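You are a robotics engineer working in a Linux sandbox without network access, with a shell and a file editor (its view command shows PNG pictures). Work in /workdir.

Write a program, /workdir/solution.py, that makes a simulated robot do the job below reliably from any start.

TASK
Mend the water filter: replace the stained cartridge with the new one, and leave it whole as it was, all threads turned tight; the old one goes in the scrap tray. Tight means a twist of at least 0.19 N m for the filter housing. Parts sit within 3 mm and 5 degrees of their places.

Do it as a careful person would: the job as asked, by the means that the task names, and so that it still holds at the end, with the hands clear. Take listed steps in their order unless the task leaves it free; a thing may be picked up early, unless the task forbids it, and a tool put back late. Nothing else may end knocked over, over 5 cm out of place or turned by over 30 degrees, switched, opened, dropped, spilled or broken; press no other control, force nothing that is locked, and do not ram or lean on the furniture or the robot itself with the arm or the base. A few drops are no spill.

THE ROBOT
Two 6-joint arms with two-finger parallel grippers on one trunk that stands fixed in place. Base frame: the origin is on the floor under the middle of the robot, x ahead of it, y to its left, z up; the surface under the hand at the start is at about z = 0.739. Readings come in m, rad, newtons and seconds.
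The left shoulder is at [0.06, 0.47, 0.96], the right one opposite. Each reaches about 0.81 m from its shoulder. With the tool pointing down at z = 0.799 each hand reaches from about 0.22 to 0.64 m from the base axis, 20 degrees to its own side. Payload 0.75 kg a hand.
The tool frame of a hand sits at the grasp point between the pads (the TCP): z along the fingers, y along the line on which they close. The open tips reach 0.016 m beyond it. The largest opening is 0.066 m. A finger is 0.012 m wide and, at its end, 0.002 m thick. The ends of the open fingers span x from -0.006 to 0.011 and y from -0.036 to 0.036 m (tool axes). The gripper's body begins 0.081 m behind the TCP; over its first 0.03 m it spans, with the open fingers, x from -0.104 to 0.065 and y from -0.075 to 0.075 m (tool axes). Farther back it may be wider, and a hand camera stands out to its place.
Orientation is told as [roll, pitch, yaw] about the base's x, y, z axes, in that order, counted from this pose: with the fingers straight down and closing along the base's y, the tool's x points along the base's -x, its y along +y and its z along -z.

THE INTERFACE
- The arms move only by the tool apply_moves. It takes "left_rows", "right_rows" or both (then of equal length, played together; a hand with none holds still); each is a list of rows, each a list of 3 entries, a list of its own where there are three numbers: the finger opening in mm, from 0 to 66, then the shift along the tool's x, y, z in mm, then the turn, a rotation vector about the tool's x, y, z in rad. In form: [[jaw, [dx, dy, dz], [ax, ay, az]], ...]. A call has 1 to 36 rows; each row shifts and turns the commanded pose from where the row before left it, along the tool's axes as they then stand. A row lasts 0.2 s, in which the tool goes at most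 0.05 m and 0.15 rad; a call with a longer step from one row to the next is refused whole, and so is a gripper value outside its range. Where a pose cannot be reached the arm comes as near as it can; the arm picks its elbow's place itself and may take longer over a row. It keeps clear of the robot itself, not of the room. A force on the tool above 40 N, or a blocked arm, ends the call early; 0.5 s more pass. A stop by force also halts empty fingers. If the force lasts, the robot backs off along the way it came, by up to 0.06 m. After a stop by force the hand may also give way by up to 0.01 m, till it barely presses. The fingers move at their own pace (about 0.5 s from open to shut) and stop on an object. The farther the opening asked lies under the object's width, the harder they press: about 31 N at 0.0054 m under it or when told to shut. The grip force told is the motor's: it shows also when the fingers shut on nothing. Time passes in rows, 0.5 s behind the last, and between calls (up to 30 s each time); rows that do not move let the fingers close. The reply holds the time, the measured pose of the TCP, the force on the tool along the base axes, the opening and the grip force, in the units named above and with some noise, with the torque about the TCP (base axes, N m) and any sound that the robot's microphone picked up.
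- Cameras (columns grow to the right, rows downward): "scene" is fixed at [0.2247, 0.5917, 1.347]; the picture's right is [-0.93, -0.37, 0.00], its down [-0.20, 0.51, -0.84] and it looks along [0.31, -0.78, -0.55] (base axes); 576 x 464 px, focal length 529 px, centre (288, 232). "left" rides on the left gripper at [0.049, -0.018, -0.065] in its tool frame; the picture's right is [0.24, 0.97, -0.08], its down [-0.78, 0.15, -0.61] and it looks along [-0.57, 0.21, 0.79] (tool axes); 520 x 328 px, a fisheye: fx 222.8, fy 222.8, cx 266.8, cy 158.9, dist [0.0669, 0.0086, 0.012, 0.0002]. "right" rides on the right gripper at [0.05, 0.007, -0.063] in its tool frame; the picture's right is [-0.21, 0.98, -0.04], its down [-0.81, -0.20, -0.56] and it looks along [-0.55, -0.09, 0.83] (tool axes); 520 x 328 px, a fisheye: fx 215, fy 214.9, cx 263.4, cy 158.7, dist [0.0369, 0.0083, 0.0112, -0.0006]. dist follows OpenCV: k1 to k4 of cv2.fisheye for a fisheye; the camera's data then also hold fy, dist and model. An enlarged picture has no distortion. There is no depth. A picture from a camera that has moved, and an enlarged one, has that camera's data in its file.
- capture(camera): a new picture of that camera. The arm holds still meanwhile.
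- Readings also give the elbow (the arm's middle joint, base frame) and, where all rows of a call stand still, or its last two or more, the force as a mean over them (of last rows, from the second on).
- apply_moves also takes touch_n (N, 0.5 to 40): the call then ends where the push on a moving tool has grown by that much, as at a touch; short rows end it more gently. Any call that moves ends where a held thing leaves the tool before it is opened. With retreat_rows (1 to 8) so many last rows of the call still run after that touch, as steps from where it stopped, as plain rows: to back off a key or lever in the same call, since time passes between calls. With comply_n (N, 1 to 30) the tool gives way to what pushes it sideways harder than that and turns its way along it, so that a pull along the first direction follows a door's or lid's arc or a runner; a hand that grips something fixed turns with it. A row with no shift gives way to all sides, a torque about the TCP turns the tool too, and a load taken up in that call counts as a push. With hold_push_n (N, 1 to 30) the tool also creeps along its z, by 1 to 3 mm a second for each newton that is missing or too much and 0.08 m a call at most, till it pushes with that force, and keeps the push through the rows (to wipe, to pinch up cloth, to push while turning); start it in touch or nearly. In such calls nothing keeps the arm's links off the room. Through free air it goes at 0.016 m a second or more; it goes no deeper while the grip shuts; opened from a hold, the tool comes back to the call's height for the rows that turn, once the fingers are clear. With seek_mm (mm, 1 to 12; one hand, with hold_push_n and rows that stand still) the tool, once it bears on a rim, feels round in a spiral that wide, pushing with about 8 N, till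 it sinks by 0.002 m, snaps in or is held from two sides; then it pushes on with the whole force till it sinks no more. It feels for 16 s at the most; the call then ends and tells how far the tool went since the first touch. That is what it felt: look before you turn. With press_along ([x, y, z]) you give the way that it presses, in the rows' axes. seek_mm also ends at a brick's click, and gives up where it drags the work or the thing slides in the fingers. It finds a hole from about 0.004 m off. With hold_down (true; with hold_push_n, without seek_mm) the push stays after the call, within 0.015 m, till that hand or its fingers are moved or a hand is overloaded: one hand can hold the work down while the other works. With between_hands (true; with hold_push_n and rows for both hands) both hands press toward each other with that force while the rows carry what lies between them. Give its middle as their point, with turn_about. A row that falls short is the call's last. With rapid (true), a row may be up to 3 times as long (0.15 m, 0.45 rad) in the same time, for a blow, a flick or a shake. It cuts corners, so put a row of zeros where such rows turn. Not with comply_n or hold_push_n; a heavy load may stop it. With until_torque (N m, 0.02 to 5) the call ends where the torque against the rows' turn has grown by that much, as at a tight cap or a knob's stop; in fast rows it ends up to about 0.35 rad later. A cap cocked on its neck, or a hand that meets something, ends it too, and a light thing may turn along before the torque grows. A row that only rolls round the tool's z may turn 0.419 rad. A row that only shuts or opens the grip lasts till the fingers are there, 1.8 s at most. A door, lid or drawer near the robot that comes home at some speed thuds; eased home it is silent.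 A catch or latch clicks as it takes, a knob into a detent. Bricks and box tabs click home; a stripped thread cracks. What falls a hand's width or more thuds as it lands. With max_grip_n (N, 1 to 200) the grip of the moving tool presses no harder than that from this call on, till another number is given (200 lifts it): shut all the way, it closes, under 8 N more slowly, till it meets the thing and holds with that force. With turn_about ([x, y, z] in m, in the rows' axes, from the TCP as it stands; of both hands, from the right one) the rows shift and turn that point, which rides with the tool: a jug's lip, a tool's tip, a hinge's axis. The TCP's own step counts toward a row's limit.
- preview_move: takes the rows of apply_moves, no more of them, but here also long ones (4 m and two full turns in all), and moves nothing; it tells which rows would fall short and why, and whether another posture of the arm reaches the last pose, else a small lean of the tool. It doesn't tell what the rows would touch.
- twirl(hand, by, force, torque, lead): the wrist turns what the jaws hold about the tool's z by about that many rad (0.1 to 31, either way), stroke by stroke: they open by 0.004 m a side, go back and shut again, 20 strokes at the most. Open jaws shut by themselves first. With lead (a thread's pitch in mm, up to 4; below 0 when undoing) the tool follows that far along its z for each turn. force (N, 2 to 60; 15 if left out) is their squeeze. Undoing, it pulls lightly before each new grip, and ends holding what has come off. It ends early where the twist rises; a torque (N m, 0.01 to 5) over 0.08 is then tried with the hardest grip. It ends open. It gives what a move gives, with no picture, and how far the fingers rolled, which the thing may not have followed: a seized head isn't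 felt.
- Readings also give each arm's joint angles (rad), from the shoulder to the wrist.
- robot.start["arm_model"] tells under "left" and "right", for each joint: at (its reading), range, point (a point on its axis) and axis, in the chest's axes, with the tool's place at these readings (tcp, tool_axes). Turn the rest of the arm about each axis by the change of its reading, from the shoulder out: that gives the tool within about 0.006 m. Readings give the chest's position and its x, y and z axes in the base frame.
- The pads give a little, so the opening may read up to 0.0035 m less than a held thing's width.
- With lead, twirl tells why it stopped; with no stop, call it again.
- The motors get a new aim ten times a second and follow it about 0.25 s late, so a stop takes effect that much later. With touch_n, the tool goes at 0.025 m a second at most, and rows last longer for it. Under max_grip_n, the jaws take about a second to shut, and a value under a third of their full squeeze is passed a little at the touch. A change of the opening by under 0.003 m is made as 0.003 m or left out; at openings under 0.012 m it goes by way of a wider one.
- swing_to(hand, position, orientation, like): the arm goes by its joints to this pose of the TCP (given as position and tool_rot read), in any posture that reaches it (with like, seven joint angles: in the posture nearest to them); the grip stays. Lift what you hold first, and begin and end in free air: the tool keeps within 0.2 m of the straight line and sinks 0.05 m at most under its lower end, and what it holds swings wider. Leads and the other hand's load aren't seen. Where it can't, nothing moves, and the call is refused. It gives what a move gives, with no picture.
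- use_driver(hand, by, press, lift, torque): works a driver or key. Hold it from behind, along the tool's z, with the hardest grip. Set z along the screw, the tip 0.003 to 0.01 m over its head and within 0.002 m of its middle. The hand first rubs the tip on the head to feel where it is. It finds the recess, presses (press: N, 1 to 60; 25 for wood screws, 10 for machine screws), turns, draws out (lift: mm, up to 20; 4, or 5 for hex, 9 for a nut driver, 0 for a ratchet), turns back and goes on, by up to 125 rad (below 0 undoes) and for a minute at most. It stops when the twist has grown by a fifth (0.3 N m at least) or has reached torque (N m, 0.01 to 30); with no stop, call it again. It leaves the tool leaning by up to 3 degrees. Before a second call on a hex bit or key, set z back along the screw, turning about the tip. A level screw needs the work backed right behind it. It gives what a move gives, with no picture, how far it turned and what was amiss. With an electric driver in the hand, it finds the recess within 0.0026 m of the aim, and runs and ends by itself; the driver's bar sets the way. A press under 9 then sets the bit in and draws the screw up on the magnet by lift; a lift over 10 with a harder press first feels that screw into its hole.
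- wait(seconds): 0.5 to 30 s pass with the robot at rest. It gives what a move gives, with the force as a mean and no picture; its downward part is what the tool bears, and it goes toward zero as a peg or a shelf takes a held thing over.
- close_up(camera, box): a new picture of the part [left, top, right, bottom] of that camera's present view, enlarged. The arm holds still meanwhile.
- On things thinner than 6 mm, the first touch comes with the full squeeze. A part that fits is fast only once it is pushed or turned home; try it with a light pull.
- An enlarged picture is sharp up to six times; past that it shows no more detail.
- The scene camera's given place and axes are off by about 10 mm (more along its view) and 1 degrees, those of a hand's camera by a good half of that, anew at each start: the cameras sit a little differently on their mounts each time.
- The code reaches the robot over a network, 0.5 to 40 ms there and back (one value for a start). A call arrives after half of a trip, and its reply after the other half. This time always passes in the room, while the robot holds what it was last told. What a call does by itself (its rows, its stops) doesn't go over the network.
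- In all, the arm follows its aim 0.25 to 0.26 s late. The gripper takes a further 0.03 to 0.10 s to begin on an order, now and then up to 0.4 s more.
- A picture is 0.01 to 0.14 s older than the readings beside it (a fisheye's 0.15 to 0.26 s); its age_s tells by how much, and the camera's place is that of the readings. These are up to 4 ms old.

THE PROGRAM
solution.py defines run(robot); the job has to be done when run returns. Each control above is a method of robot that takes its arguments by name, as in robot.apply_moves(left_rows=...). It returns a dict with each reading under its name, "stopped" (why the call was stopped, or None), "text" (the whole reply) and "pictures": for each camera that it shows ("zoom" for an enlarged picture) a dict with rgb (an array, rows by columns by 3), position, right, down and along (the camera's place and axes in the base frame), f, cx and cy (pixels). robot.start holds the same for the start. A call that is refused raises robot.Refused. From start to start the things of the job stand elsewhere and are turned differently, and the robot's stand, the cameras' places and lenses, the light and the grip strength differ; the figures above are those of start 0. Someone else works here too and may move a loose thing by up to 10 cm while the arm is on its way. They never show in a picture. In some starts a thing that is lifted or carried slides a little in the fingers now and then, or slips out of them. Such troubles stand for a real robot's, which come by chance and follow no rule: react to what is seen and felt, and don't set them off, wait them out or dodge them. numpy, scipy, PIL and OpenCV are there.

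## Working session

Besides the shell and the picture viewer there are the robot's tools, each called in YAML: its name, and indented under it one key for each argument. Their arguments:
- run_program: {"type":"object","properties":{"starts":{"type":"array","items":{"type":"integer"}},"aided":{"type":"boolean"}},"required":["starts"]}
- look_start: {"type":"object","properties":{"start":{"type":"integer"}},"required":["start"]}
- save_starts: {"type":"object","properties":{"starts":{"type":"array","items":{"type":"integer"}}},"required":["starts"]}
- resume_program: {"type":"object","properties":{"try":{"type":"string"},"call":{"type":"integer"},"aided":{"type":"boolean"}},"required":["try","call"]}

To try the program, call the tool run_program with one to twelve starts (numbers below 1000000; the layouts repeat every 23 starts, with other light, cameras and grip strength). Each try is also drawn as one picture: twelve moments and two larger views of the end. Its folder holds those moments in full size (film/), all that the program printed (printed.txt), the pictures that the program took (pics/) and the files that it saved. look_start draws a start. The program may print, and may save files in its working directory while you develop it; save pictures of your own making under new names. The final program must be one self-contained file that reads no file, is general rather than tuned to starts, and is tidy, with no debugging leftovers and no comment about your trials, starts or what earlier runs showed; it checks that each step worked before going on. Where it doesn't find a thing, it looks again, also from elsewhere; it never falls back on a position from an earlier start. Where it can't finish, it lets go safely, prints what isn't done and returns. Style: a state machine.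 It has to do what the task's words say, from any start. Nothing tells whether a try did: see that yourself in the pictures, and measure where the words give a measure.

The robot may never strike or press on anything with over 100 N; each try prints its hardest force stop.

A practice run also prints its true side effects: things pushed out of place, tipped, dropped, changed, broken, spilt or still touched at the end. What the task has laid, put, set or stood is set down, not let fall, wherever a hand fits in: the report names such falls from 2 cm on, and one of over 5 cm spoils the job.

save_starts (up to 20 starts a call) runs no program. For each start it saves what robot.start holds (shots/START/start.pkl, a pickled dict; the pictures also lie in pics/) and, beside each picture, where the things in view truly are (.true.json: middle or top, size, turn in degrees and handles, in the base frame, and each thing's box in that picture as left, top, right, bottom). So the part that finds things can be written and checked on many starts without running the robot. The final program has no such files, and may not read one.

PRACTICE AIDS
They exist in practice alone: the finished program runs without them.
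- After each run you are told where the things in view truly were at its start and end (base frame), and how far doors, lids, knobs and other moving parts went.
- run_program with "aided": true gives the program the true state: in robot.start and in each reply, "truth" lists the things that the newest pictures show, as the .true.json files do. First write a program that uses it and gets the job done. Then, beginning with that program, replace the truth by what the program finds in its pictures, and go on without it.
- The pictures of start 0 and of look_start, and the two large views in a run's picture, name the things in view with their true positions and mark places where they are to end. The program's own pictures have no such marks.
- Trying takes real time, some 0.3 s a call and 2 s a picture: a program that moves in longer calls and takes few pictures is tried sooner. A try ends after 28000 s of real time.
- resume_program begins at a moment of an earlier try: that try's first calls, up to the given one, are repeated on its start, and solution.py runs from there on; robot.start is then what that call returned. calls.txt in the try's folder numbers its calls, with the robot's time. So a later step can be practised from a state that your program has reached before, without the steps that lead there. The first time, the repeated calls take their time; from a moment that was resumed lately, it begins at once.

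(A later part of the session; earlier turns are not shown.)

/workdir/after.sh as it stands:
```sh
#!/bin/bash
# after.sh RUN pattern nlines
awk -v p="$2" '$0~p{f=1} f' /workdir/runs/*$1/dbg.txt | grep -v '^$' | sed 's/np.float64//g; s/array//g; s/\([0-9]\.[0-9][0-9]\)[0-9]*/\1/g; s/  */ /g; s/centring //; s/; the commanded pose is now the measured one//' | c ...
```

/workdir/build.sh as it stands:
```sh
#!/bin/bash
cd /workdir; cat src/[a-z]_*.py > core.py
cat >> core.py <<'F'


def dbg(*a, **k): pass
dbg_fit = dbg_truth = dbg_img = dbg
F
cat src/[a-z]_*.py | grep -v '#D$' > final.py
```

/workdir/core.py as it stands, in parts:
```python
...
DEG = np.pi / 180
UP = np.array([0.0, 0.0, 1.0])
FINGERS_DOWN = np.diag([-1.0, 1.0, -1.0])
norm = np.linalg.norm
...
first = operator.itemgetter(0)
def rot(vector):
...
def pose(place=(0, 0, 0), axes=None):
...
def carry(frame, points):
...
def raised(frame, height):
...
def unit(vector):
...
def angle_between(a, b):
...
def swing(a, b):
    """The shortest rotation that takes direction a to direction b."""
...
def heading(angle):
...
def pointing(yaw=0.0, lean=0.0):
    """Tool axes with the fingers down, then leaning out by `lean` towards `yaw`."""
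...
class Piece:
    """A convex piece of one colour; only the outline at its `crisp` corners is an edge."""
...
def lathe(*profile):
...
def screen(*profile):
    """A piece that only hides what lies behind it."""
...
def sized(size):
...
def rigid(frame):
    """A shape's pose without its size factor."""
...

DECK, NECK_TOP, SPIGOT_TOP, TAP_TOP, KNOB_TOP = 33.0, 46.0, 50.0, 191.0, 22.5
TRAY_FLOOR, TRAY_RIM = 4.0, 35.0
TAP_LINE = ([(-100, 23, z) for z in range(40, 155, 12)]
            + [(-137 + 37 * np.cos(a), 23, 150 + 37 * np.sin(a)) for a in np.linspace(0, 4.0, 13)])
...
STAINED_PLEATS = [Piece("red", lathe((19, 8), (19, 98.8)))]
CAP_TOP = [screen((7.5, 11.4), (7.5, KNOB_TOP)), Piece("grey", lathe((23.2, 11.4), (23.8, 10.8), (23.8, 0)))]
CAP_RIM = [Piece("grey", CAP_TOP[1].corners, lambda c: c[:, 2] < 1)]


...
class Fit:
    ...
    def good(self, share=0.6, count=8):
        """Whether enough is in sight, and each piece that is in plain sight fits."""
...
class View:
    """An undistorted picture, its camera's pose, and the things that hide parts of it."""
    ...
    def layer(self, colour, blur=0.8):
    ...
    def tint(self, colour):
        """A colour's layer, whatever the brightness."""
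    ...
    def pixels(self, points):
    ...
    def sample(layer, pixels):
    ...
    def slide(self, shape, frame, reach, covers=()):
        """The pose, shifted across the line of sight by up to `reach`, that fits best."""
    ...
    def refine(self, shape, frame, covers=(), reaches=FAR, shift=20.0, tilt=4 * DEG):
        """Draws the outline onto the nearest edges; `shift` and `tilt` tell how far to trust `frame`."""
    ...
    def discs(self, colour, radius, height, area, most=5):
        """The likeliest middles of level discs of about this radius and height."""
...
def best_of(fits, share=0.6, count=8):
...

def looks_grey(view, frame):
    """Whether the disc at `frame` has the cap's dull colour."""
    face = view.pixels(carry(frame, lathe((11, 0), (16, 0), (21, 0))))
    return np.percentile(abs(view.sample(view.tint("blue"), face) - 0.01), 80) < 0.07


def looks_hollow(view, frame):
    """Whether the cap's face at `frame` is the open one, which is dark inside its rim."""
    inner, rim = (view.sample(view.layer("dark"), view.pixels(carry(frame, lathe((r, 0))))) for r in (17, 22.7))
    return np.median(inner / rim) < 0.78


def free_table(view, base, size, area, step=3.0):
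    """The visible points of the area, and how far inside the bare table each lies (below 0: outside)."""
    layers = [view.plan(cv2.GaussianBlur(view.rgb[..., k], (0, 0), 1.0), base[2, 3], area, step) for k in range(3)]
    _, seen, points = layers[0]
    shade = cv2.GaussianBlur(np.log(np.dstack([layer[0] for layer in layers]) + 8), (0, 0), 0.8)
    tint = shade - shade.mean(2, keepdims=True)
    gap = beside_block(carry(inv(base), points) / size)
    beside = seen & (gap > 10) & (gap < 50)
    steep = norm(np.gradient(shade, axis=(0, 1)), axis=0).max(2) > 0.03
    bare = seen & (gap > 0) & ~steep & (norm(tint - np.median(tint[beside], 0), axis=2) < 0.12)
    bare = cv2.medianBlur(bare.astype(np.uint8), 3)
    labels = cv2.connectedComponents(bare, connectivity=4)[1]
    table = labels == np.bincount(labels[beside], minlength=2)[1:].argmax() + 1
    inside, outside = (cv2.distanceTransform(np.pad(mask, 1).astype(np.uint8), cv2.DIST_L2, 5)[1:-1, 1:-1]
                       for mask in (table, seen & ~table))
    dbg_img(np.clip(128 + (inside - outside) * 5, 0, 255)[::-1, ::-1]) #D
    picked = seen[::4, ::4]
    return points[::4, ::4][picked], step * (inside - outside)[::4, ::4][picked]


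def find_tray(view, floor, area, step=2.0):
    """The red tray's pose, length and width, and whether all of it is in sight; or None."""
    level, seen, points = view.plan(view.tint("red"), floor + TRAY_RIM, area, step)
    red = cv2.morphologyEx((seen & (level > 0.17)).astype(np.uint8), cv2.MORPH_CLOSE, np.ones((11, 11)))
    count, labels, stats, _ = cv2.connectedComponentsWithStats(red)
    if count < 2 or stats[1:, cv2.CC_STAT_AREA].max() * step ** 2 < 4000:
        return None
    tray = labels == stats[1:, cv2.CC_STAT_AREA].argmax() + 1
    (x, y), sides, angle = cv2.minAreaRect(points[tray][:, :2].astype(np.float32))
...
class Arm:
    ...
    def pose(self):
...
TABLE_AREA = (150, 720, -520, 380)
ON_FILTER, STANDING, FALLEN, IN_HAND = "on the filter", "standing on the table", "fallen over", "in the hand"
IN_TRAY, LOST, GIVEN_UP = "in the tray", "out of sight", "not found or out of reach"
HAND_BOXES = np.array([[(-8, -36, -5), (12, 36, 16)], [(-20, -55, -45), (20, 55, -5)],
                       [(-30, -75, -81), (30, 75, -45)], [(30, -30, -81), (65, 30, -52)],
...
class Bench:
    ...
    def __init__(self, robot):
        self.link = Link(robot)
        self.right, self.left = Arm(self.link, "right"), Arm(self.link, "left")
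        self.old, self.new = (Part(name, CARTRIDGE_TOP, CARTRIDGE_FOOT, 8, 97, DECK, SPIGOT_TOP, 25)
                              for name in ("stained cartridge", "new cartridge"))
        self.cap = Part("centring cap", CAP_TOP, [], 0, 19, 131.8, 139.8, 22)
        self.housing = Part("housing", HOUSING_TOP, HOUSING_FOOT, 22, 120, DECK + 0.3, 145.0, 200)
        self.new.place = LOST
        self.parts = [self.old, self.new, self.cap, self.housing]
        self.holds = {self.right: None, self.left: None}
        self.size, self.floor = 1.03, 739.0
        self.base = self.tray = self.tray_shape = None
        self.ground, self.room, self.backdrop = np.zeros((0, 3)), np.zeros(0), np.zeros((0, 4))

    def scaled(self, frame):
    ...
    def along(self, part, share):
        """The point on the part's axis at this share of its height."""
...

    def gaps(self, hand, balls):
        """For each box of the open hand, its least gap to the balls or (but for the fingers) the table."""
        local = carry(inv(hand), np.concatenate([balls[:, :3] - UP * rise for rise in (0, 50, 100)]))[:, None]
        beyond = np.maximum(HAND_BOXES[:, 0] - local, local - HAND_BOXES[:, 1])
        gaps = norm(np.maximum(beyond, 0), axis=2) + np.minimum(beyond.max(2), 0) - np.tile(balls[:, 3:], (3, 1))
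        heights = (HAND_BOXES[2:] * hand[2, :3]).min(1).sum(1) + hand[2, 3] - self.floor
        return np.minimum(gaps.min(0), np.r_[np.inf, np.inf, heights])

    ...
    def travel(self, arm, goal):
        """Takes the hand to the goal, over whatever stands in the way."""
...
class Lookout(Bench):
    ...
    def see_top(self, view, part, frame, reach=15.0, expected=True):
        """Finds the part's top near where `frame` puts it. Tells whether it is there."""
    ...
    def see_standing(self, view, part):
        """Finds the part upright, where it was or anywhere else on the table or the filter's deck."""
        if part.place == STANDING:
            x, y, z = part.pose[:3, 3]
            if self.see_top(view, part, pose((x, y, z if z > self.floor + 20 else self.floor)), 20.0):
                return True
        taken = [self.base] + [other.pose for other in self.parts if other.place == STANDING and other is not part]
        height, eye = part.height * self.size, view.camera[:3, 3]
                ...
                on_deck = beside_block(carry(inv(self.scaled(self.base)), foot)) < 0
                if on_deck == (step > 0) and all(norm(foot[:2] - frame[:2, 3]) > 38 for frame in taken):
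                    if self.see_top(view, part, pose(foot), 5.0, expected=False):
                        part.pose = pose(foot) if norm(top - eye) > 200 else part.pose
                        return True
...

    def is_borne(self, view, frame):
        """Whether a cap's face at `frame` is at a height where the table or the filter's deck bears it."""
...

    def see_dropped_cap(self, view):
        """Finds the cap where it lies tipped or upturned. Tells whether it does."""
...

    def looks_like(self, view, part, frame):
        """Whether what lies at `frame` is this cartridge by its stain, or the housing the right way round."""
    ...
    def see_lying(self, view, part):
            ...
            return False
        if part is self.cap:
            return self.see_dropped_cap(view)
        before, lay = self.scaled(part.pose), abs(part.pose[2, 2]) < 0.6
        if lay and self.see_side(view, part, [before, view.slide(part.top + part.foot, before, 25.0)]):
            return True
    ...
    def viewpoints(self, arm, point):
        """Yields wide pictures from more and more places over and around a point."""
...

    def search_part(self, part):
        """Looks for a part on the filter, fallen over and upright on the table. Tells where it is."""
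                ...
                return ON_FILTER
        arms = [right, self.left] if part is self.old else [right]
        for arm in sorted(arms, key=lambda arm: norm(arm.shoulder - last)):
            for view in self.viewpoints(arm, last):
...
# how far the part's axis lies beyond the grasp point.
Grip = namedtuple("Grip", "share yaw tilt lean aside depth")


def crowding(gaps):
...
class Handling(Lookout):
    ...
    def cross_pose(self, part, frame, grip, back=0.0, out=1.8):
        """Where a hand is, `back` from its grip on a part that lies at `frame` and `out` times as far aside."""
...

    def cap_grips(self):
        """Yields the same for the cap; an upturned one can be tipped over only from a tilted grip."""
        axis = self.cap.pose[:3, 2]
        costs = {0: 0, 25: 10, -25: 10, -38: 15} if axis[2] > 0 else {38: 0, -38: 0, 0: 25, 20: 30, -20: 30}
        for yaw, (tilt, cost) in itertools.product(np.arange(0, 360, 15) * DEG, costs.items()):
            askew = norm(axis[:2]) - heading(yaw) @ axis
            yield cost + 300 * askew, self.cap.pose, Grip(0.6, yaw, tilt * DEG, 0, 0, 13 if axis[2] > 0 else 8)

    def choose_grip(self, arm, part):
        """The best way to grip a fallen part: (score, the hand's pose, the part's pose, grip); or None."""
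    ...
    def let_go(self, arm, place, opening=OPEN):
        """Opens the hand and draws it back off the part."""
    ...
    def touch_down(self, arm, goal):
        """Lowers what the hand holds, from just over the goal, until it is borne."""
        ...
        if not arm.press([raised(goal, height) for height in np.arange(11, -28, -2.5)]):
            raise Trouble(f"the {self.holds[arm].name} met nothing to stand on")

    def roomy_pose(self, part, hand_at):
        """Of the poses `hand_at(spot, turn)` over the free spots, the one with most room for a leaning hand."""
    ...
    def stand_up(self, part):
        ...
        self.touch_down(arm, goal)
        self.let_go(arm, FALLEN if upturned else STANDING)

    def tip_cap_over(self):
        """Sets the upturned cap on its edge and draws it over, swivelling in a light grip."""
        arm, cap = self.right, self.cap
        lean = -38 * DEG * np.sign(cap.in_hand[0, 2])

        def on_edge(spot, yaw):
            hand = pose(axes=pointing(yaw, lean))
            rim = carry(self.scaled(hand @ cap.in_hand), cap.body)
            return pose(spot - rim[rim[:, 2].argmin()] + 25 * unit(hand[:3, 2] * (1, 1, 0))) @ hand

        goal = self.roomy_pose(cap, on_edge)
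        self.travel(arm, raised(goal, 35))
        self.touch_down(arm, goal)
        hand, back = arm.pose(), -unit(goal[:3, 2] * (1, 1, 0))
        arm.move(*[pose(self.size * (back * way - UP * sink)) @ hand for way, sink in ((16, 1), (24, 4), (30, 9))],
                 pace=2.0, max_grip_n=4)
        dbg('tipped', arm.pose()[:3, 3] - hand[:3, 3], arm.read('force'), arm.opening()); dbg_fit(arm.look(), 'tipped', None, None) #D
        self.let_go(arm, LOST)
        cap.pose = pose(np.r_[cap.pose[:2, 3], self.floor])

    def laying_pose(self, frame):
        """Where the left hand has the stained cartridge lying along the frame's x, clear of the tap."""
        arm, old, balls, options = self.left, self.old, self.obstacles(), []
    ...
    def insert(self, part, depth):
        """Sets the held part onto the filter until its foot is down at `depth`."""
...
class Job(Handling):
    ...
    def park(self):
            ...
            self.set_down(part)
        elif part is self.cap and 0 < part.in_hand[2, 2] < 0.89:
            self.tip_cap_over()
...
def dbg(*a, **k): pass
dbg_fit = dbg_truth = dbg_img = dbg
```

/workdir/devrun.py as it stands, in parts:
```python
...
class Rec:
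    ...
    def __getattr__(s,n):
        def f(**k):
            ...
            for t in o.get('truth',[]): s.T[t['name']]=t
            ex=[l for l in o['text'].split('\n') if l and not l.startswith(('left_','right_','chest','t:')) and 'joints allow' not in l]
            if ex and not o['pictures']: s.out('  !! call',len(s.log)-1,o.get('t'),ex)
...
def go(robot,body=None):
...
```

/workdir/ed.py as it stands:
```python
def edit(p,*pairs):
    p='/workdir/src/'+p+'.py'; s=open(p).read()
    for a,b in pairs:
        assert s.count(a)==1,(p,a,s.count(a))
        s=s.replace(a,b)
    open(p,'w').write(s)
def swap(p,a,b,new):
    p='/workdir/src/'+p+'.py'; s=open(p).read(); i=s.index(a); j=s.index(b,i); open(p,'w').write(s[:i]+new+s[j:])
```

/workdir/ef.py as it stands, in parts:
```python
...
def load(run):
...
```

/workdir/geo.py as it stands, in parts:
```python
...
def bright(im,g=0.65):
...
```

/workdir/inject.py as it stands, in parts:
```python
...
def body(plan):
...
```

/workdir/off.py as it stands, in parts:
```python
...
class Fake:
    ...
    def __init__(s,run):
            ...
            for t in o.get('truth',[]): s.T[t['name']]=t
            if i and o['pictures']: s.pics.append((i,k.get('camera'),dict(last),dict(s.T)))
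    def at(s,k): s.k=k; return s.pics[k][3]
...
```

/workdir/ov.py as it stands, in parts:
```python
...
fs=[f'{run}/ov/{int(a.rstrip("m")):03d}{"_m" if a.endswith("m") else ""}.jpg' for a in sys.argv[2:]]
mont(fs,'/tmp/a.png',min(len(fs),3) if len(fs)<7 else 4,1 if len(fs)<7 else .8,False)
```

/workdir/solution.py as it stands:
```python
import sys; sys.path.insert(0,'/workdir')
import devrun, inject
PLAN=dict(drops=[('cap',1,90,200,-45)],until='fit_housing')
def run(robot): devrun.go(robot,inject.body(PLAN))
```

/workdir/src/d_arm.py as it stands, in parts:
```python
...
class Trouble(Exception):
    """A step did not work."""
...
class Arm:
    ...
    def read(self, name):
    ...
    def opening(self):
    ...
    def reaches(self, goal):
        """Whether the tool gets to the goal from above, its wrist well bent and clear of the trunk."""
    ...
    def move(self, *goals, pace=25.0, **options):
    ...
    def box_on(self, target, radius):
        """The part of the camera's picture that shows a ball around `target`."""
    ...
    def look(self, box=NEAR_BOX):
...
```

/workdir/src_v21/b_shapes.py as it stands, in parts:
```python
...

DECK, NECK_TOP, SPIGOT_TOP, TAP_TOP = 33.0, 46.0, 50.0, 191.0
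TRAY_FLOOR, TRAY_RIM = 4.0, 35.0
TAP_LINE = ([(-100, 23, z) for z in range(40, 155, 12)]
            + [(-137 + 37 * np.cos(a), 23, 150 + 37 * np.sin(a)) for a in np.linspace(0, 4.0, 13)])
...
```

```bash
cd /workdir && ./after.sh 026_start115 INJECTED 28 150; echo ------;  ./after.sh 026_start117 INJECTED 75 150 | grep -v "grasp miss\|^ pic.*dropped cap \["
```

```text
Trouble INJECTED drop of cap after 145 mm
 true new cartridge [0.53, -0.31, 0.79] -6.0 0 [0.73, 0.84]
 true cap [0.49, -0.29, 0.76] -75.0 51 [0.73, 0.79]
== recover 236.4
dropped cap foot [-38.49 -58.77 178.14]
== search 242.1
 pic 43 search NONE
 pic 43 dropped cap NONE
 pic 43 dropped cap NONE
 pic 43 top capFalse [0. 1.] [ 0 42] 
 pic 43 top capFalse [0. 0.94] [ 0 48] 
 pic 44 search NONE
 pic 44 dropped cap NONE
 pic 44 dropped cap NONE
 pic 44 top capFalse [0. 0.45] [ 0 38] 
 pic 44 top capFalse [0. 0.31] [ 0 36] 
 pic 44 top capFalse [0. 0.95] [ 0 40] 
 pic 45 search NONE
 pic 45 dropped cap [0.75] [28] 
 cap at [ 495.41 -299.17 757.36] [ 0. -0. 1.]
 pic 45 top capFalse [0. 1.] [ 0 41] 
 pic 45 top capFalse [0. 1.] [ 0 41] 
 pic 45 top capFalse [0. 1.] [ 0 41] 
 pic 45 top capFalse [0. 0.25] [ 0 48] 
 pic 46 search NONE
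 pic 46 dropped cap NONE
 pic 46 dropped cap [0.82] [28] 
 cap at [ 504.08 -294.03 755.14] [-0.52 0.08 0.85]
------
Trouble INJECTED drop of cap after 188 mm
 true cap [0.54, -0.16, 0.75] -44.0 145 [0.72, 0.77]
== recover 245.2
dropped cap foot [ -21.91 -116.96 175.58]
== search 250.9
 pic 45 search NONE
 cap at [ 552.94 -170.66 740.24] [-0. -0. 1.]
 pic 45 top capFalse [0. 1.] [ 0 42] 
 pic 45 top capFalse [0. 0.85] [ 0 46] 
 pic 45 top capFalse [0. 1.] [ 0 42] 
 pic 46 search NONE
 cap at [ 563.07 -167.41 734.4 ] [-0. 0. 1.]
 pic 46 top capFalse [0. 0.51] [ 0 37] 
 pic 46 top capFalse [0. 0.76] [ 0 38] 
 pic 46 top capFalse [0. 0.49] [ 0 37] 
 pic 46 top capFalse [0. 0.22] [ 0 37] 
 pic 47 search NONE
 pic 47 dropped cap NONE
 cap at [ 584.04 -250.39 707.11] [-0.41 -0.39 0.82]
 pic 48 dropped cap NONE
 pic 48 dropped cap NONE
 pic 47 top capTrue [0. 1.] [ 0 39] 
 pic 49 top capFalse [0. 0.96] [ 0 107] 
 pic 49 top capFalse [0. 0.15] [ 0 86] 
 pic 49 top capFalse [0. 0.96] [ 0 107] 
 pic 49 top capFalse [0. 0.26] [ 0 86] 
 pic 50 search NONE
 pic 50 dropped cap NONE
 cap at [ 525.72 -169.15 792.7 ] [0.29 0.44 0.85]
 pic 51 dropped cap NONE
 cap at [ 546.05 -175.01 755.39] [-0.05 0.2 0.98]
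 pic 50 top capFalse [0. 1.] [ 0 43] 
 pic 50 top capFalse [0. 0.77] [ 0 48] 
 pic 50 top capFalse [0. 1.] [ 0 43] 
 pic 52 search NONE
 cap at [ 551.81 -168.48 734.89] [ 0. -0. 1.]
 pic 52 top capFalse [0. 1.] [ 0 48] 
 pic 52 top capTrue [0. 0.85] [ 0 48] 
 pic 53 top capFalse [0. 0.46] [ 0 118] 
 pic 53 top capFalse [0. 1.] [ 0 72] 
 pic 53 top capFalse [0. 0.21] [ 0 112] 
 pic 53 top capFalse [0. 0.14] [ 0 111] 
 pic 54 search NONE
 cap at [ 557.1 -172.31 725.71] [ 0. -0. 1.]
 pic 54 top capFalse [0. 1.] [ 0 48] 
 pic 54 top capTrue [0. 0.92] [ 0 48] 
 pic 55 top capFalse [0. 0.54] [ 0 120] 
 pic 55 top capFalse [0. 0.06] [ 0 126] 
 pic 56 search NONE
 pic 56 dropped cap NONE
 pic 56 dropped cap NONE
 pic 56 top capTrue [0. 1.] [ 0 27] 
 pic 57 top capTrue [0. 0.89] [ 0 76] 
found cap standing on the table (([ 655.31, -209.34, 746.71]), ([0., 0., 1.]))
== hand_over 288.7
 pic 58 filter [0. 1.] [ 0 161] 
 pic 58 top stained cartridgeTrue [1.] [46] 
 pic 59 filter [0. 1.] [ 0 169] 
 pic 59 top stained cartridgeTrue [1.] [50] 
held first [1. 0.26] [41 23]
 pic 60 held stained cartridge [1.] [42] 
 pic 60 filter [0. 0.98] [ 0 178] 
 lift [ 3.35 -0.08 9.74]
 pic 61 held stained cartridge [1. 0.67] [41 24] 
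held first [1. 0.54] [41 24]
 pic 62 held stained cartridge [1.] [41] 
```

```bash
cd /workdir && cat > t1.py <<'E'
from off import *
import sys
ims=[]
for run,ns in (('026_start117',(45,49,51,53,55)),('026_start115',(43,47,48,49,50)),('026_start119',(47,48,49,50,51)),('026_start120',(43,44,45,46,47)),('026_start118',(43,44,45,46,47))):
    F=Fake(run); fits=pickle.load(open(f'runs/{run}/fits.pkl','rb'))
    for n in ns:
        T=F.pics[n][3]['centring cap']; v=View(F.pics[n][2]['pictures']['zoom'])
        cam=[f[4] for f in fits if f[0]==n]
        if cam: v.camera=cam[0]
        c=np.array(T['centre'])*1000; p=v.pixels(c); h=int(v.focal*55/norm(c-v.camera[:3,3]))
        im=cv2.getRectSubPix(bright(v.rgb),(2*h,2*h),tuple(map(float,p))); im=cv2.resize(im,(240,240),interpolation=cv2.INTER_CUBIC)
        cv2.putText(im,f"{run[-3:]} {n} t{T['tilt']} h{h}",(3,15),0,.5,(255,255,0)); ims.append(im)
cv2.imwrite('/tmp/a.png',np.vstack([np.hstack(ims[k:k+5]) for k in range(0,25,5)])[...,::-1])
E
python t1.py
```

```text
(no output)
```

View /tmp/a.png

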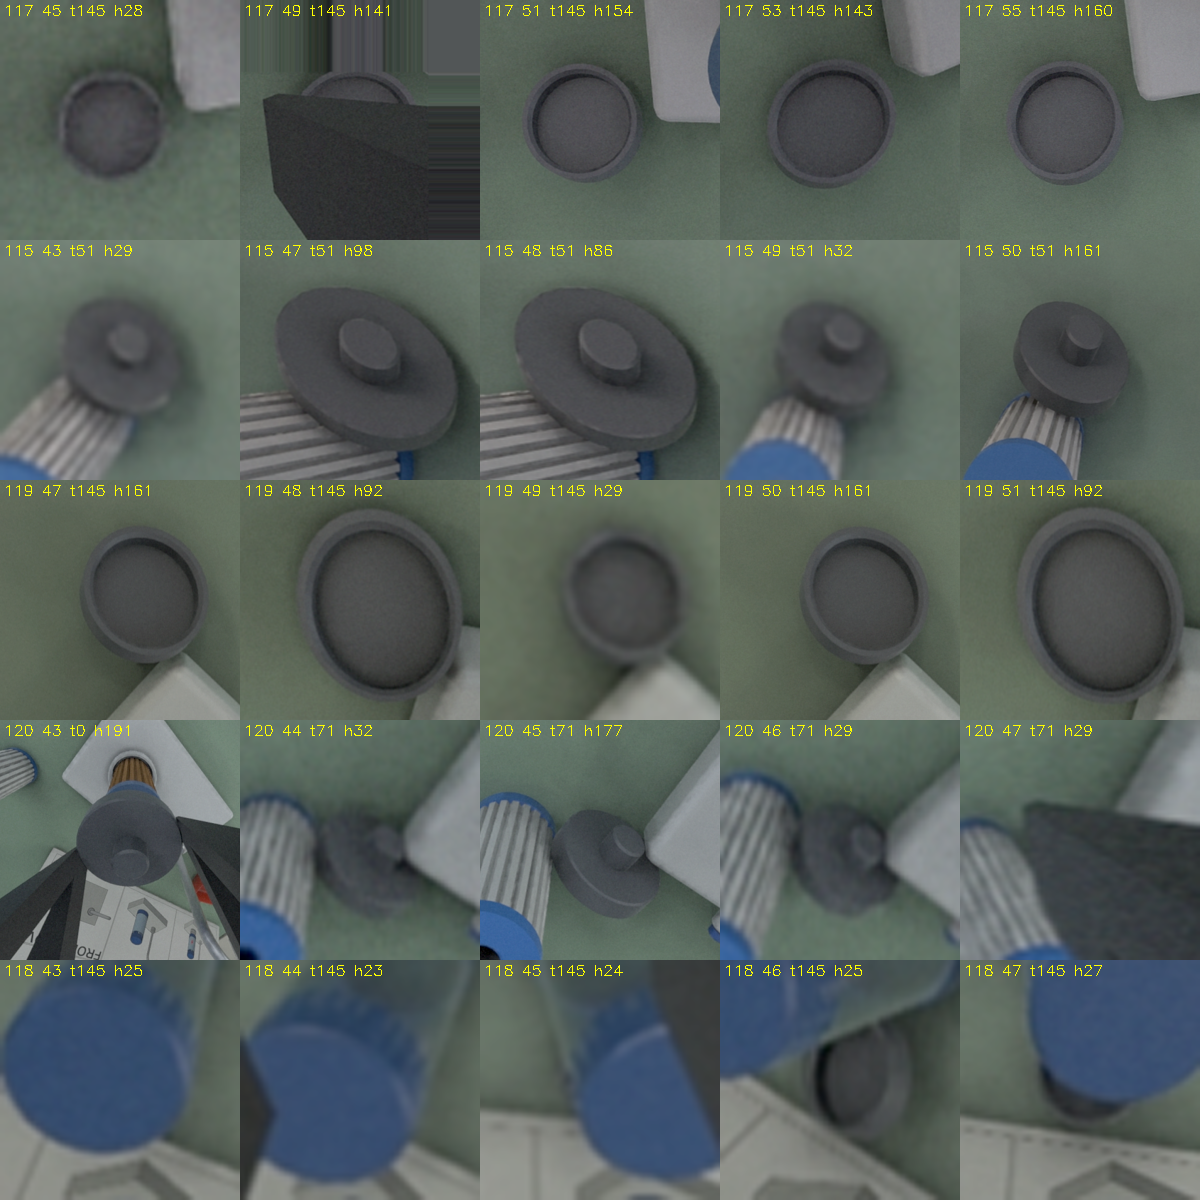

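```bash
cd /workdir && cat > t2.py <<'E'
from ed import *
edit('b_shapes',('''CAP_TOP = [screen((7.5, 11.4), (7.5, KNOB_TOP)), Piece("grey", lathe((23.2, 11.4), (23.8, 10.8), (23.8, 0)))]
CAP_RIM = [Piece("grey", CAP_TOP[1].corners, lambda c: c[:, 2] < 1)]
''','''CAP_SKIRT = [Piece("grey", lathe((23.2, SKIRT_TOP), (23.8, SKIRT_TOP - 0.6), (23.8, 0)))]
CAP_TOP = [screen((7.5, SKIRT_TOP), (7.5, KNOB_TOP))] + CAP_SKIRT
'''),('''DECK, NECK_TOP, SPIGOT_TOP, TAP_TOP, KNOB_TOP = 33.0, 46.0, 50.0, 191.0, 22.5
TRAY_FLOOR, TRAY_RIM = 4.0, 35.0
''','''DECK, NECK_TOP, SPIGOT_TOP, TAP_TOP = 33.0, 46.0, 50.0, 191.0
SKIRT_TOP, KNOB_TOP, TRAY_FLOOR, TRAY_RIM = 11.4, 22.5, 4.0, 35.0
'''))
swap('c_vision','def looks_grey','def free_table','''def looks_grey(view, frame):
    """Whether the disc at `frame` has the cap's dull colour."""
    face = view.pixels(carry(frame, lathe(*[(r, SKIRT_TOP / 2) for r in (11, 16, 21)])))
    return np.percentile(abs(view.sample(view.tint("blue"), face) - 0.01), 80) < 0.07


def hollowness(view, frame):
    """How dark a groove runs inside the rim of the face at `frame`, as it does on the cap's open side."""
    rings = np.array([view.sample(view.layer("dark"), view.pixels(carry(frame, lathe((r, 0)))))
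                      for r in (22.2, 21.6, 20, 19.5, 19, 18.5)])
    return np.percentile(1 - rings[2:].max(0) / rings[:2].mean(0), 65)


def fit_skirt(view, size, middle, axis, tilt):
    frame = pose(middle, swing(UP, axis)) @ sized(size) @ pose(-UP * SKIRT_TOP / 2)
    return view.refine(CAP_SKIRT, view.slide(CAP_SKIRT, frame, 20.0), tilt=tilt)


def skirt_fits(view, size, middle):
    """The fits, at any slant, of the cap's outline near a point."""
    axes = [UP] + [rot(heading(yaw) * tilt * DEG) @ UP for tilt in (33, 66) for yaw in np.arange(0, 360, 45) * DEG]
    fits = [fit_skirt(view, size, middle, axis, 10 * DEG) for axis in axes]
    return [fit for fit in fits if fit.good(0.55, 12) and looks_grey(view, fit.pose)]


def find_cap(views, size, middle):
    """The pose of the cap that explains its outlines from several sides, or None."""
    guesses = [(carry(fit.pose, UP * SKIRT_TOP / 2), unit(fit.pose[:3, 2]))
               for view in views for fit in skirt_fits(view, size, middle)]
    trials = [[fit_skirt(view, size, *guess, 0.1 * DEG) for view in views] for guess in guesses]
    fits = max(trials, key=lambda fits: sum(fit.shares[0] for fit in fits if fit.good(0.3, 12)), default=[])
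    for view, fit in zip(views, fits): dbg_fit(view, 'cap ' + str(fit.pose[:3, 3]) + str(fit.pose[:3, 2]), CAP_SKIRT, fit) #D
    seen = [(view, fit.pose) for view, fit in zip(views, fits) if fit.good(0.5, 12)]
    if len(seen) < 2 or np.ptp([frame[:3, 3] for _, frame in seen], axis=0).max() > 25:
        return None
    turned, faces = pose(UP * SKIRT_TOP, FINGERS_DOWN), []
    for view, frame in seen:
        facing = unit(frame[:3, 3] - view.camera[:3, 3]) @ frame[:3, 2]
        faces.append((abs(facing), view, frame if facing > 0 else frame @ turned))
    _, view, frame = max(faces, key=first)
    dbg('   hollow', hollowness(view, frame)) #D
    return rigid(frame if hollowness(view, frame) > 0.17 else frame @ turned)


''')
E
python t2.py; ./build.sh; cat > t1.py <<'E'
from off import *
import core,time
core.dbg=print
core.dbg_fit=lambda v,t,s,f: print('   ',t,f.shares,f.counts)
for run,ns in (('026_start117',(51,53,55)),('026_start115',(47,50)),('026_start119',(47,48)),('026_start120',(45,46)),('025_start117',(47,48,58)),('025_start115',(45,46,47))):
    F=Fake(run); fits=pickle.load(open(f'runs/{run}/fits.pkl','rb')); vs=[]
    size=norm([f[3] for f in fits if f[1].startswith('top')][0][:3,0])
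    for n in ns:
        T=F.pics[n][3]['centring cap']; v=View(F.pics[n][2]['pictures']['zoom'])
        cam=[f for f in fits if f[0]==n]
        if cam: v.camera=cam[0][4]; v.covers=cam[0][5]; vs.append(v)
    print(run,T['centre'],T['tilt'],len(vs)); t=time.time()
    p=find_cap(vs,size,np.array(T['centre'])*1000+(4,-4,0))
    print('  ->',None if p is None else (p[:3,3],p[:3,2],angle_between(p[:3,2],UP)/DEG),time.time()-t)
E
python t1.py
```

```text
026_start117 [0.546, -0.169, 0.75] 145 3
    cap [ 546.85 -172.05  758.24][-0.3  -0.39  0.86] [0.38] [120]
    cap [ 546.49 -176.6   759.44][-0.3  -0.39  0.86] [0.64] [121]
    cap [ 547.66 -173.51  757.08][-0.3  -0.39  0.86] [0.67] [126]
   hollow 0.531162
  -> (array([ 543.09, -181.04,  769.26]), array([ 0.3 ,  0.39, -0.87]), np.float64(150.33977129662787)) 4.853257894515991
026_start115 [0.497, -0.295, 0.764] 51 2
    cap [ 504.8  -296.48  754.7 ][-0.72  0.3   0.62] [0.56] [100]
    cap [ 501.84 -300.11  754.66][-0.72  0.3   0.62] [0.71] [122]
   hollow 0.033917356
  -> (array([ 504.8 , -296.48,  754.7 ]), array([-0.72,  0.3 ,  0.62]), np.float64(51.51261152755891)) 2.069770336151123
026_start119 [0.343, -0.203, 0.752] 145 1
    cap [ 339.54 -194.71  749.27][-0.66 -0.05  0.9 ] [0.8] [140]
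  -> None 1.161879539489746
026_start120 [0.437, -0.177, 0.76] 71 2
    cap [ 453.93 -169.33  752.51][-1.01  0.18  0.37] [0.68] [107]
    cap [ 454.14 -169.88  751.42][-1.01  0.18  0.37] [0.83] [48]
   hollow 0.08342381
  -> (array([ 454.14, -169.88,  751.42]), array([-0.93,  0.16,  0.34]), np.float64(70.38365591167695)) 1.8379948139190674
025_start117 [0.429, -0.231, 0.917] 1 3
  -> None 0.4843161106109619
025_start115 [0.479, -0.234, 0.75] 0 3
    cap [ 484.22 -241.9   751.03][ 0.03 -0.09  0.99] [0.52] [60]
    cap [ 474.5  -236.02  737.32][ 0.03 -0.09  0.99] [0.67] [75]
    cap [ 473.91 -236.1   736.44][ 0.03 -0.09  0.99] [0.74] [85]
   hollow 0.017539667
  -> (array([ 474.5 , -236.02,  737.32]), array([ 0.03, -0.09,  1.  ]), np.float64(5.4029527371936075)) 2.54911732673645
```

```bash
cd /workdir && ./after.sh 026_start115 INJECTED 130 170 | grep -v "^ pic" | sed -n '8,48p'
```

```text
 cap at [ 504.08 -294.03 755.14] [-0.52 0.08 0.85]
 cap at [ 503.83 -299.64 725.19] [-0.33 -0.39 0.86]
 cap at [ 502.46 -300.33 754.37] [-0.7 0.3 0.64]
found cap fallen over (([ 498.44, -298.61, 758.03]), ([-0.7 , 0.3 , 0.64]))
== take_fallen 266.8
grips [('right', ((-55.7), True, Grip(share=0.6, yaw=(2.87), tilt=0.43, lean=0, aside=0, depth=13)))]
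 cap at [ 499.53 -300.91 748.17] [-0.64 0.22 0.73]
 grasp miss [ 28.56 -3.17 -53.72] [ 0.17 0.77 -0.02]
 cap at [ 498.83 -300.47 751.66] [-0.69 0.28 0.67]
 grasp miss [-1.61 0.4 3.59] [ 0.2 -0.38 0.05]
 true cap [0.49, -0.29, 0.81] -73.0 50 [0.77, 0.84]
== park 288.9
stand 10.11 [ 363.22 -277.91 753.53] (([ 0.79, 0.49, 2.09, -0.68, 0.65, 1.85]), (3.39))
-0.1/1.1 -0.7/1.0 -0.3/1.2 -0.4/1.8 1.7/11.3 !! call 212 306.6 ['stops so far: 1, the hardest at 51 N', 'stopped in row 1 (right hand): the force on the tool passed its l
Trouble the right arm was stopped: stopped in row 1 (right hand): the force on the tool passed its limit at 51 N (the readings are from after the stop)
 true cap [0.37, -0.28, 0.75] 102.0 0 [0.73, 0.76]
== recover 306.6
 !! call 213 308.1 ['stops so far: 1, the hardest at 51 N']
 !! call 214 309.2 ['stops so far: 1, the hardest at 51 N']
 !! call 215 311.2 ['stops so far: 1, the hardest at 51 N']
 !! call 216 312.1 ['stops so far: 1, the hardest at 51 N']
== hand_over 312.1
 !! call 217 316.1 ['stops so far: 1, the hardest at 51 N']
 !! call 218 317.6 ['stops so far: 1, the hardest at 51 N']
 !! call 219 318.6 ['stops so far: 1, the hardest at 51 N']
 grasp miss [ 2.24 2.76 -22.73] [0.04 0.29 0.62]
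 !! call 221 321.7 ['stops so far: 1, the hardest at 51 N']
 !! call 222 322.7 ['stops so far: 1, the hardest at 51 N']
 grasp miss [-1.39 -1.47 -1.72] [ 0.28 -0.15 -0.63]
 !! call 224 326.0 ['stops so far: 1, the hardest at 51 N']
 !! call 225 327.0 ['stops so far: 1, the hardest at 51 N']
 grasp miss [0.03 0.43 0.38] [ 0.11 -0.06 -0.05]
 !! call 227 329.5 ['stops so far: 1, the hardest at 51 N']
 !! call 228 331.2 ['stops so far: 1, the hardest at 51 N']
 !! call 229 332.9 ['stops so far: 1, the hardest at 51 N']
 !! call 230 334.0 ['stops so far: 1, the hardest at 51 N']
 lift [ 1.38 -0.44 9.31]
 !! call 232 336.4 ['stops so far: 1, the hardest at 51 N']
 !! call 233 337.5 ['stops so far: 1, the hardest at 51 N']
held first [1. 0.52] [42 21]
 !! call 235 342.2 ['stops so far: 1, the hardest at 51 N']
```

```bash
cd /workdir && sed -i "s/not l.startswith(('left_','right_','chest','t:'))/not l.startswith(('left_','right_','chest','t:','stops so far'))/" devrun.py && cat > t2.py <<'E'
from ed import *
swap('f_cell','    def is_borne','    def looks_like','''    def cap_candidates(self, view):
        """The middles of the grey discs on the table or the deck that may be the cap, nearest to its last place first."""
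        eye, found = view.camera[:3, 3], []
        for disc in view.discs("grey", self.cap.radius * self.size, self.floor + 15, TABLE_AREA, most=8):
            middle = eye + (disc - eye) * (self.floor + 15 - eye[2]) / (disc[2] - eye[2])
            if looks_grey(view, pose(middle) @ sized(0.6)) and not self.in_backdrop(middle):
                fit = best_of([fit for fit in skirt_fits(view, self.size, middle)
                               if -25 < fit.pose[2, 3] - self.floor < DECK + 45])
                dbg_fit(view, 'cap candidate', CAP_SKIRT, fit) #D
                found += [carry(fit.pose, UP * SKIRT_TOP / 2)] if fit else []
        return sorted(found, key=lambda middle: norm(middle[:2] - self.cap.pose[:2, 3]))

    def see_fallen_cap(self, view):
        """Finds the tipped or upturned cap where it was. Tells whether it is there."""
        cap = self.cap
        fit = fit_skirt(view, self.size, self.along(cap, 0.5), cap.pose[:3, 2], 0.3 * DEG)
        dbg_fit(view, 'fallen cap' + str(fit.pose[:3, 3]) + str(fit.pose[:3, 2]), CAP_SKIRT, fit) #D
        if fit.good(0.45):
            cap.pose = rigid(fit.pose)
        return fit.good(0.45)

''')
edit('f_cell',('return self.see_dropped_cap(view)','return self.see_fallen_cap(view)'),
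('''                if on_deck == (step > 0) and all(norm(foot[:2] - frame[:2, 3]) > 38 for frame in taken):
                    if self.see_top(view, part, pose(foot), 5.0, expected=False):
''','''                if on_deck == (step > 0) and all(norm(foot[:2] - frame[:2, 3]) > 38 for frame in taken):
                    if not self.in_backdrop(foot) and self.see_top(view, part, pose(foot), 5.0, expected=False):
'''),
('''    def gaps(self, hand, balls):''','''    def in_backdrop(self, point):
        tall = self.backdrop[self.backdrop[:, 2] > self.floor + 80]
        return (norm(tall[:, :2] - point[:2], axis=1) < 20).any()

    def gaps(self, hand, balls):'''),
('''    def search_part(self, part):''','''    def search_cap(self):
        """Looks at each grey disc from several sides, to learn whether it is the cap and how it lies."""
        arm, cap, tried = self.right, self.cap, []
        for view in self.viewpoints(arm, cap.pose[:3, 3]):
            for middle in self.cap_candidates(view):
                if sum(norm(middle - other) < 40 for other in tried) > 1:
                    continue
                tried.append(middle)
                views = []
                for lean, aside in CAP_VIEWS:
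                    goal = arm.facing(middle, 250.0, lean, aside)
                    if arm.reaches(goal):
                        self.travel(arm, goal)
                        views.append(self.look(arm, arm.box_on(middle, 110)))
                frame = find_cap(views, self.size, middle)
                if frame is not None:
                    cap.pose = frame if frame[2, 2] < 0.98 else pose(frame[:3, 3])
                    return FALLEN if frame[2, 2] < 0.98 else STANDING
        return GIVEN_UP

    def search_part(self, part):'''),
('''        arms = [right, self.left] if part is self.old else [right]
''','''        if part is self.cap:
            return self.search_cap()
        arms = [right, self.left] if part is self.old else [right]
'''),
('''HAND_BOXES = np''','''CAP_VIEWS = [(0.0, 0.0), (0.4, 1.2), (0.4, -1.2), (-0.3, 0.0), (0.45, 0.0)]
HAND_BOXES = np'''))
swap('g_hands','    def cap_grips','    def choose_grip','''    def cap_grips(self):
        """Yields the same for the cap; an upturned one can be tipped over only from a slanting grip."""
        axis = self.cap.pose[:3, 2]
        for yaw, tilt in itertools.product(np.arange(0, 360, 10) * DEG, np.array([0, 20, -20, 38, -38]) * DEG):
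            grip = Grip(0.6, yaw, tilt, 0, 0, 13 if axis[2] > 0.9 else 8)
            held = axis @ self.cross_pose(self.cap, self.cap.pose, grip)[:3, :3]
            yield 15 * abs(tilt) + 150 * abs(held[1]) + 35 * (held[2] > TIPPABLE), self.cap.pose, grip

''')
swap('g_hands','    def tip_cap_over','    def laying_pose','''    def tip_cap_over(self):
        """Sets the cap on its edge and draws it over onto its foot, swivelling in a light grip."""
        arm, cap = self.right, self.cap
        slant = np.arccos(cap.in_hand[2, 2])
        lean = min(38 * DEG, np.pi - slant)

        def on_edge(spot, yaw):
            hand = pose(axes=pointing(yaw, -lean * np.sign(cap.in_hand[0, 2])))
            rim = carry(self.scaled(hand @ cap.in_hand), cap.body)
            return pose(spot - rim[rim[:, 2].argmin()] + cap.radius * unit(hand[:3, 2] * (1, 1, 0))) @ hand

        goal = self.roomy_pose(cap, on_edge)
        self.travel(arm, raised(goal, 35))
        self.touch_down(arm, goal)
        hand, ahead = arm.pose(), unit(goal[:3, 2] * (1, 1, 0))
        arc = [cap.radius * self.size * (np.cos(angle) * ahead + np.sin(angle) * UP)
               for angle in np.arange(slant + lean - 5 * DEG, 150 * DEG, 8 * DEG)]
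        arm.move(*[raised(pose(point - arc[0]) @ hand, -3) for point in arc[1:]], pace=2.0, max_grip_n=4)
        dbg('tipped', slant / DEG, arm.pose()[:3, 3] - hand[:3, 3], arm.read('force'), arm.opening()); dbg_fit(arm.look(), 'tipped', None, None) #D
        self.let_go(arm, LOST)

''')
edit('g_hands',('self.let_go(arm, FALLEN if upturned else STANDING)','self.let_go(arm, LOST if upturned else STANDING)'),
('''Grip = namedtuple("Grip", "share yaw tilt lean aside depth")
''','''Grip = namedtuple("Grip", "share yaw tilt lean aside depth")
TIPPABLE = np.cos(28 * DEG)
'''),
('''            raise Trouble(f"the {self.holds[arm].name} met nothing to stand on")
''','''            raise Trouble(f"the {self.holds[arm].name} met nothing to stand on")
        arm.move(raised(arm.pose(), 1.5))
'''))
edit('h_job',('part is self.cap and 0 < part.in_hand[2, 2] < 0.89','part is self.cap and part.in_hand[2, 2] < TIPPABLE'))
E
python t2.py; ./build.sh; cat > injsol.py <<'E'
import sys; sys.path.insert(0,'/workdir')
import devrun, inject
PLAN=dict(drops=[('cap',1,90,200,-45)],until='hand_over')
def run(robot): devrun.go(robot,inject.body(PLAN))
E
cp injsol.py solution.py
```

```text
(no output)
```

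run_program:
  starts: [115,117,118,119,120]
  aided: true

```text
start 115: the program ran to its end; ended at 720 s after 453 calls; force stops 0; side effects: none; picture: runs/027_start115/film.png
truly, at the start (base frame, m): new cartridge middle [0.537, -0.31, 0.793], turned -6.0 degrees; filter housing middle [0.458, -0.142, 0.838], turned -104.0 degrees; stained cartridge middle [0.458, -0.142, 0.826], turned -104.0 degrees; scrap top [0.566, 0.132, 0.743], turned -92.0 degrees; water filter middle [0.481, -0.087, 0.835], turned -104.0 degrees; scrap tray middle [0.566, 0.132, 0.757], turned -92.0 degrees
truly, at the end (base frame, m): new cartridge middle [0.537, -0.31, 0.793], turned -6.0 degrees; centring cap middle [0.377, -0.293, 0.75], turned -153.0 degrees; filter housing middle [0.48, -0.411, 0.804], turned 86.0 degrees; stained cartridge middle [0.458, -0.142, 0.826], turned -104.0 degrees; scrap top [0.566, 0.132, 0.743], turned -92.0 degrees; water filter middle [0.481, -0.087, 0.835], turned -104.0 degrees; top nut middle [0.442, 0.422, 0.749], turned -125.0 degrees; scrap tray middle [0.566, 0.132, 0.757], turned -92.0 degrees; thrust collar middle [0.505, 0.472, 0.745], turned -133.0 degrees; ring burr middle [0.433, 0.535, 0.75], turned -41.0 degrees; crank grip middle [0.603, 0.41, 0.757], turned -73.0 degrees
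park: INJECTED drop of cap after 145 mm
take_fallen: the centring cap is not seen where it was
take_fallen: the centring cap is not seen where it was
take_fallen: the centring cap is not seen where it was
park: the right arm was stopped: stopped in row 4 (right hand): the held thing left the tool; the commanded pose is now the measured one
take_fallen: the centring cap is not seen where it was
park: the right arm was stopped: stopped in row 18 (right hand): the held thing left the tool; the commanded pose is now the measured one
Not done: the filter is not closed tight over the new cartridge.
Not done: the stained cartridge is not in the scrap tray.
The stained cartridge is on the filter.
The new cartridge is standing on the table.
The centring cap is standing on the table.
The housing is standing on the table.

start 117: the program ran to its end; ended at 325 s after 235 calls; force stops 0; side effects: none; picture: runs/027_start117/film.png
truly, at the start (base frame, m): new cartridge middle [0.56, -0.259, 0.79], turned -85.0 degrees; filter housing middle [0.45, -0.116, 0.835], turned -67.0 degrees; stained cartridge middle [0.45, -0.116, 0.823], turned -67.0 degrees; scrap top [0.432, 0.159, 0.741], turned -95.0 degrees; scrap tray middle [0.432, 0.159, 0.755], turned -95.0 degrees; water filter middle [0.434, -0.058, 0.832], turned -67.0 degrees; top nut middle [0.378, 0.392, 0.746], turned -107.0 degrees
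truly, at the end (base frame, m): new cartridge middle [0.56, -0.259, 0.79], turned -85.0 degrees; centring cap middle [0.599, -0.14, 0.75], turned -64.0 degrees; filter housing middle [0.312, -0.197, 0.802], turned 160.0 degrees; stained cartridge middle [0.45, -0.116, 0.823], turned -66.0 degrees; scrap top [0.432, 0.159, 0.741], turned -95.0 degrees; top nut middle [0.378, 0.392, 0.746], turned -107.0 degrees; scrap tray middle [0.432, 0.159, 0.755], turned -95.0 degrees; water filter middle [0.434, -0.058, 0.832], turned -67.0 degrees; crank grip middle [0.428, 0.457, 0.756], turned -120.0 degrees; thrust collar middle [0.354, 0.514, 0.742], turned -145.0 degrees; crank middle [0.552, 0.449, 0.752], turned -89.0 degrees
park: INJECTED drop of cap after 188 mm
Not done: the filter is not closed tight over the new cartridge.
Not done: the stained cartridge is not in the scrap tray.
The stained cartridge is on the filter.
The new cartridge is standing on the table.
The centring cap is not found or out of reach.
The housing is standing on the table.

start 118: the program ran to its end; ended at 324 s after 230 calls; force stops 0; side effects: none; picture: runs/027_start118/film.png
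truly, at the start (base frame, m): new cartridge middle [0.281, -0.221, 0.786], turned -78.0 degrees; filter housing middle [0.371, -0.132, 0.831], turned -92.0 degrees; stained cartridge middle [0.371, -0.132, 0.819], turned -92.0 degrees; scrap top [0.489, 0.16, 0.737], turned -81.0 degrees; water filter middle [0.381, -0.073, 0.828], turned -92.0 degrees; scrap tray middle [0.489, 0.16, 0.751], turned -81.0 degrees; leaflet middle [0.613, -0.211, 0.858], turned -88.0 degrees; top nut middle [0.456, 0.4, 0.741], turned -82.0 degrees
truly, at the end (base frame, m): new cartridge middle [0.281, -0.221, 0.786], turned -78.0 degrees; centring cap middle [0.307, -0.388, 0.744], turned 125.0 degrees; filter housing middle [0.431, -0.273, 0.798], turned 110.0 degrees; stained cartridge middle [0.371, -0.132, 0.819], turned -92.0 degrees; scrap top [0.489, 0.16, 0.737], turned -81.0 degrees; sample bag middle [0.481, -0.574, 0.821]; leaflet middle [0.62, -0.211, 0.858], turned -88.0 degrees; water filter middle [0.381, -0.073, 0.828], turned -92.0 degrees; scrap tray middle [0.489, 0.16, 0.751], turned -81.0 degrees; top nut middle [0.456, 0.4, 0.741], turned -82.0 degrees; thrust collar middle [0.378, 0.448, 0.738], turned -84.0 degrees; sample bag middle [0.526, -0.708, 0.821]; crank grip middle [0.5, 0.492, 0.752], turned -98.0 degrees
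park: INJECTED drop of cap after 185 mm
Not done: the filter is not closed tight over the new cartridge.
Not done: the stained cartridge is not in the scrap tray.
The stained cartridge is on the filter.
The new cartridge is standing on the table.
The centring cap is standing on the table.
The housing is standing on the table.

start 119: the program ran to its end; ended at 333 s after 233 calls; force stops 0; side effects: none; picture: runs/027_start119/film.png
truly, at the start (base frame, m): new cartridge middle [0.551, -0.317, 0.797], turned -87.0 degrees; filter housing middle [0.43, -0.136, 0.847], turned -104.0 degrees; stained cartridge middle [0.43, -0.136, 0.833], turned -104.0 degrees; scrap top [0.546, 0.155, 0.742], turned -92.0 degrees; water filter middle [0.455, -0.074, 0.843], turned -104.0 degrees; scrap tray middle [0.546, 0.155, 0.756], turned -92.0 degrees; sample bag middle [0.554, -0.589, 0.817]
truly, at the end (base frame, m): new cartridge middle [0.551, -0.317, 0.797], turned -87.0 degrees; centring cap middle [0.322, -0.262, 0.75], turned 136.0 degrees; filter housing middle [0.45, -0.384, 0.81], turned 93.0 degrees; stained cartridge middle [0.43, -0.136, 0.833], turned -104.0 degrees; scrap top [0.546, 0.155, 0.742], turned -92.0 degrees; water filter middle [0.455, -0.074, 0.843], turned -104.0 degrees; scrap tray middle [0.546, 0.155, 0.756], turned -92.0 degrees; thrust collar middle [0.475, 0.477, 0.743], turned -125.0 degrees; top nut middle [0.539, 0.444, 0.747], turned -51.0 degrees
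park: INJECTED drop of cap after 110 mm
Not done: the filter is not closed tight over the new cartridge.
Not done: the stained cartridge is not in the scrap tray.
The stained cartridge is on the filter.
The new cartridge is standing on the table.
The centring cap is standing on the table.
The housing is standing on the table.

start 120: the program ran to its end; ended at 357 s after 259 calls; force stops 0; side effects: none; picture: runs/027_start120/film.png
truly, at the start (base frame, m): new cartridge middle [0.459, -0.221, 0.79], turned 56.0 degrees; centring cap middle [0.382, -0.094, 0.888], turned -102.0 degrees; filter housing middle [0.382, -0.094, 0.839], turned -102.0 degrees; stained cartridge middle [0.382, -0.094, 0.826], turned -102.0 degrees; scrap top [0.443, 0.188, 0.735], turned -79.0 degrees; scrap tray middle [0.443, 0.188, 0.748], turned -79.0 degrees; water filter middle [0.405, -0.033, 0.835], turned -102.0 degrees; leaflet middle [0.666, 0.066, 0.866], turned -93.0 degrees
truly, at the end (base frame, m): new cartridge middle [0.313, -0.334, 0.79], turned 54.0 degrees; centring cap middle [0.319, -0.207, 0.743], turned -29.0 degrees; filter housing middle [0.526, -0.324, 0.802], turned 90.0 degrees; stained cartridge middle [0.383, -0.095, 0.826], turned -102.0 degrees; scrap top [0.443, 0.188, 0.735], turned -79.0 degrees; water filter middle [0.405, -0.033, 0.835], turned -102.0 degrees; sample bag middle [0.568, -0.5, 0.818]; scrap tray middle [0.443, 0.188, 0.748], turned -79.0 degrees; top nut middle [0.324, 0.479, 0.741], turned -67.0 degrees; sample bag middle [0.55, -0.622, 0.818]; caddy shelf middle [0.4, -0.662, 0.75], turned -136.0 degrees; thrust collar middle [0.321, 0.538, 0.737], turned -76.0 degrees
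park: INJECTED drop of cap after 195 mm
Not done: the filter is not closed tight over the new cartridge.
Not done: the stained cartridge is not in the scrap tray.
The stained cartridge is on the filter.
The new cartridge is standing on the table.
The centring cap is standing on the table.
The housing is standing on the table.
```

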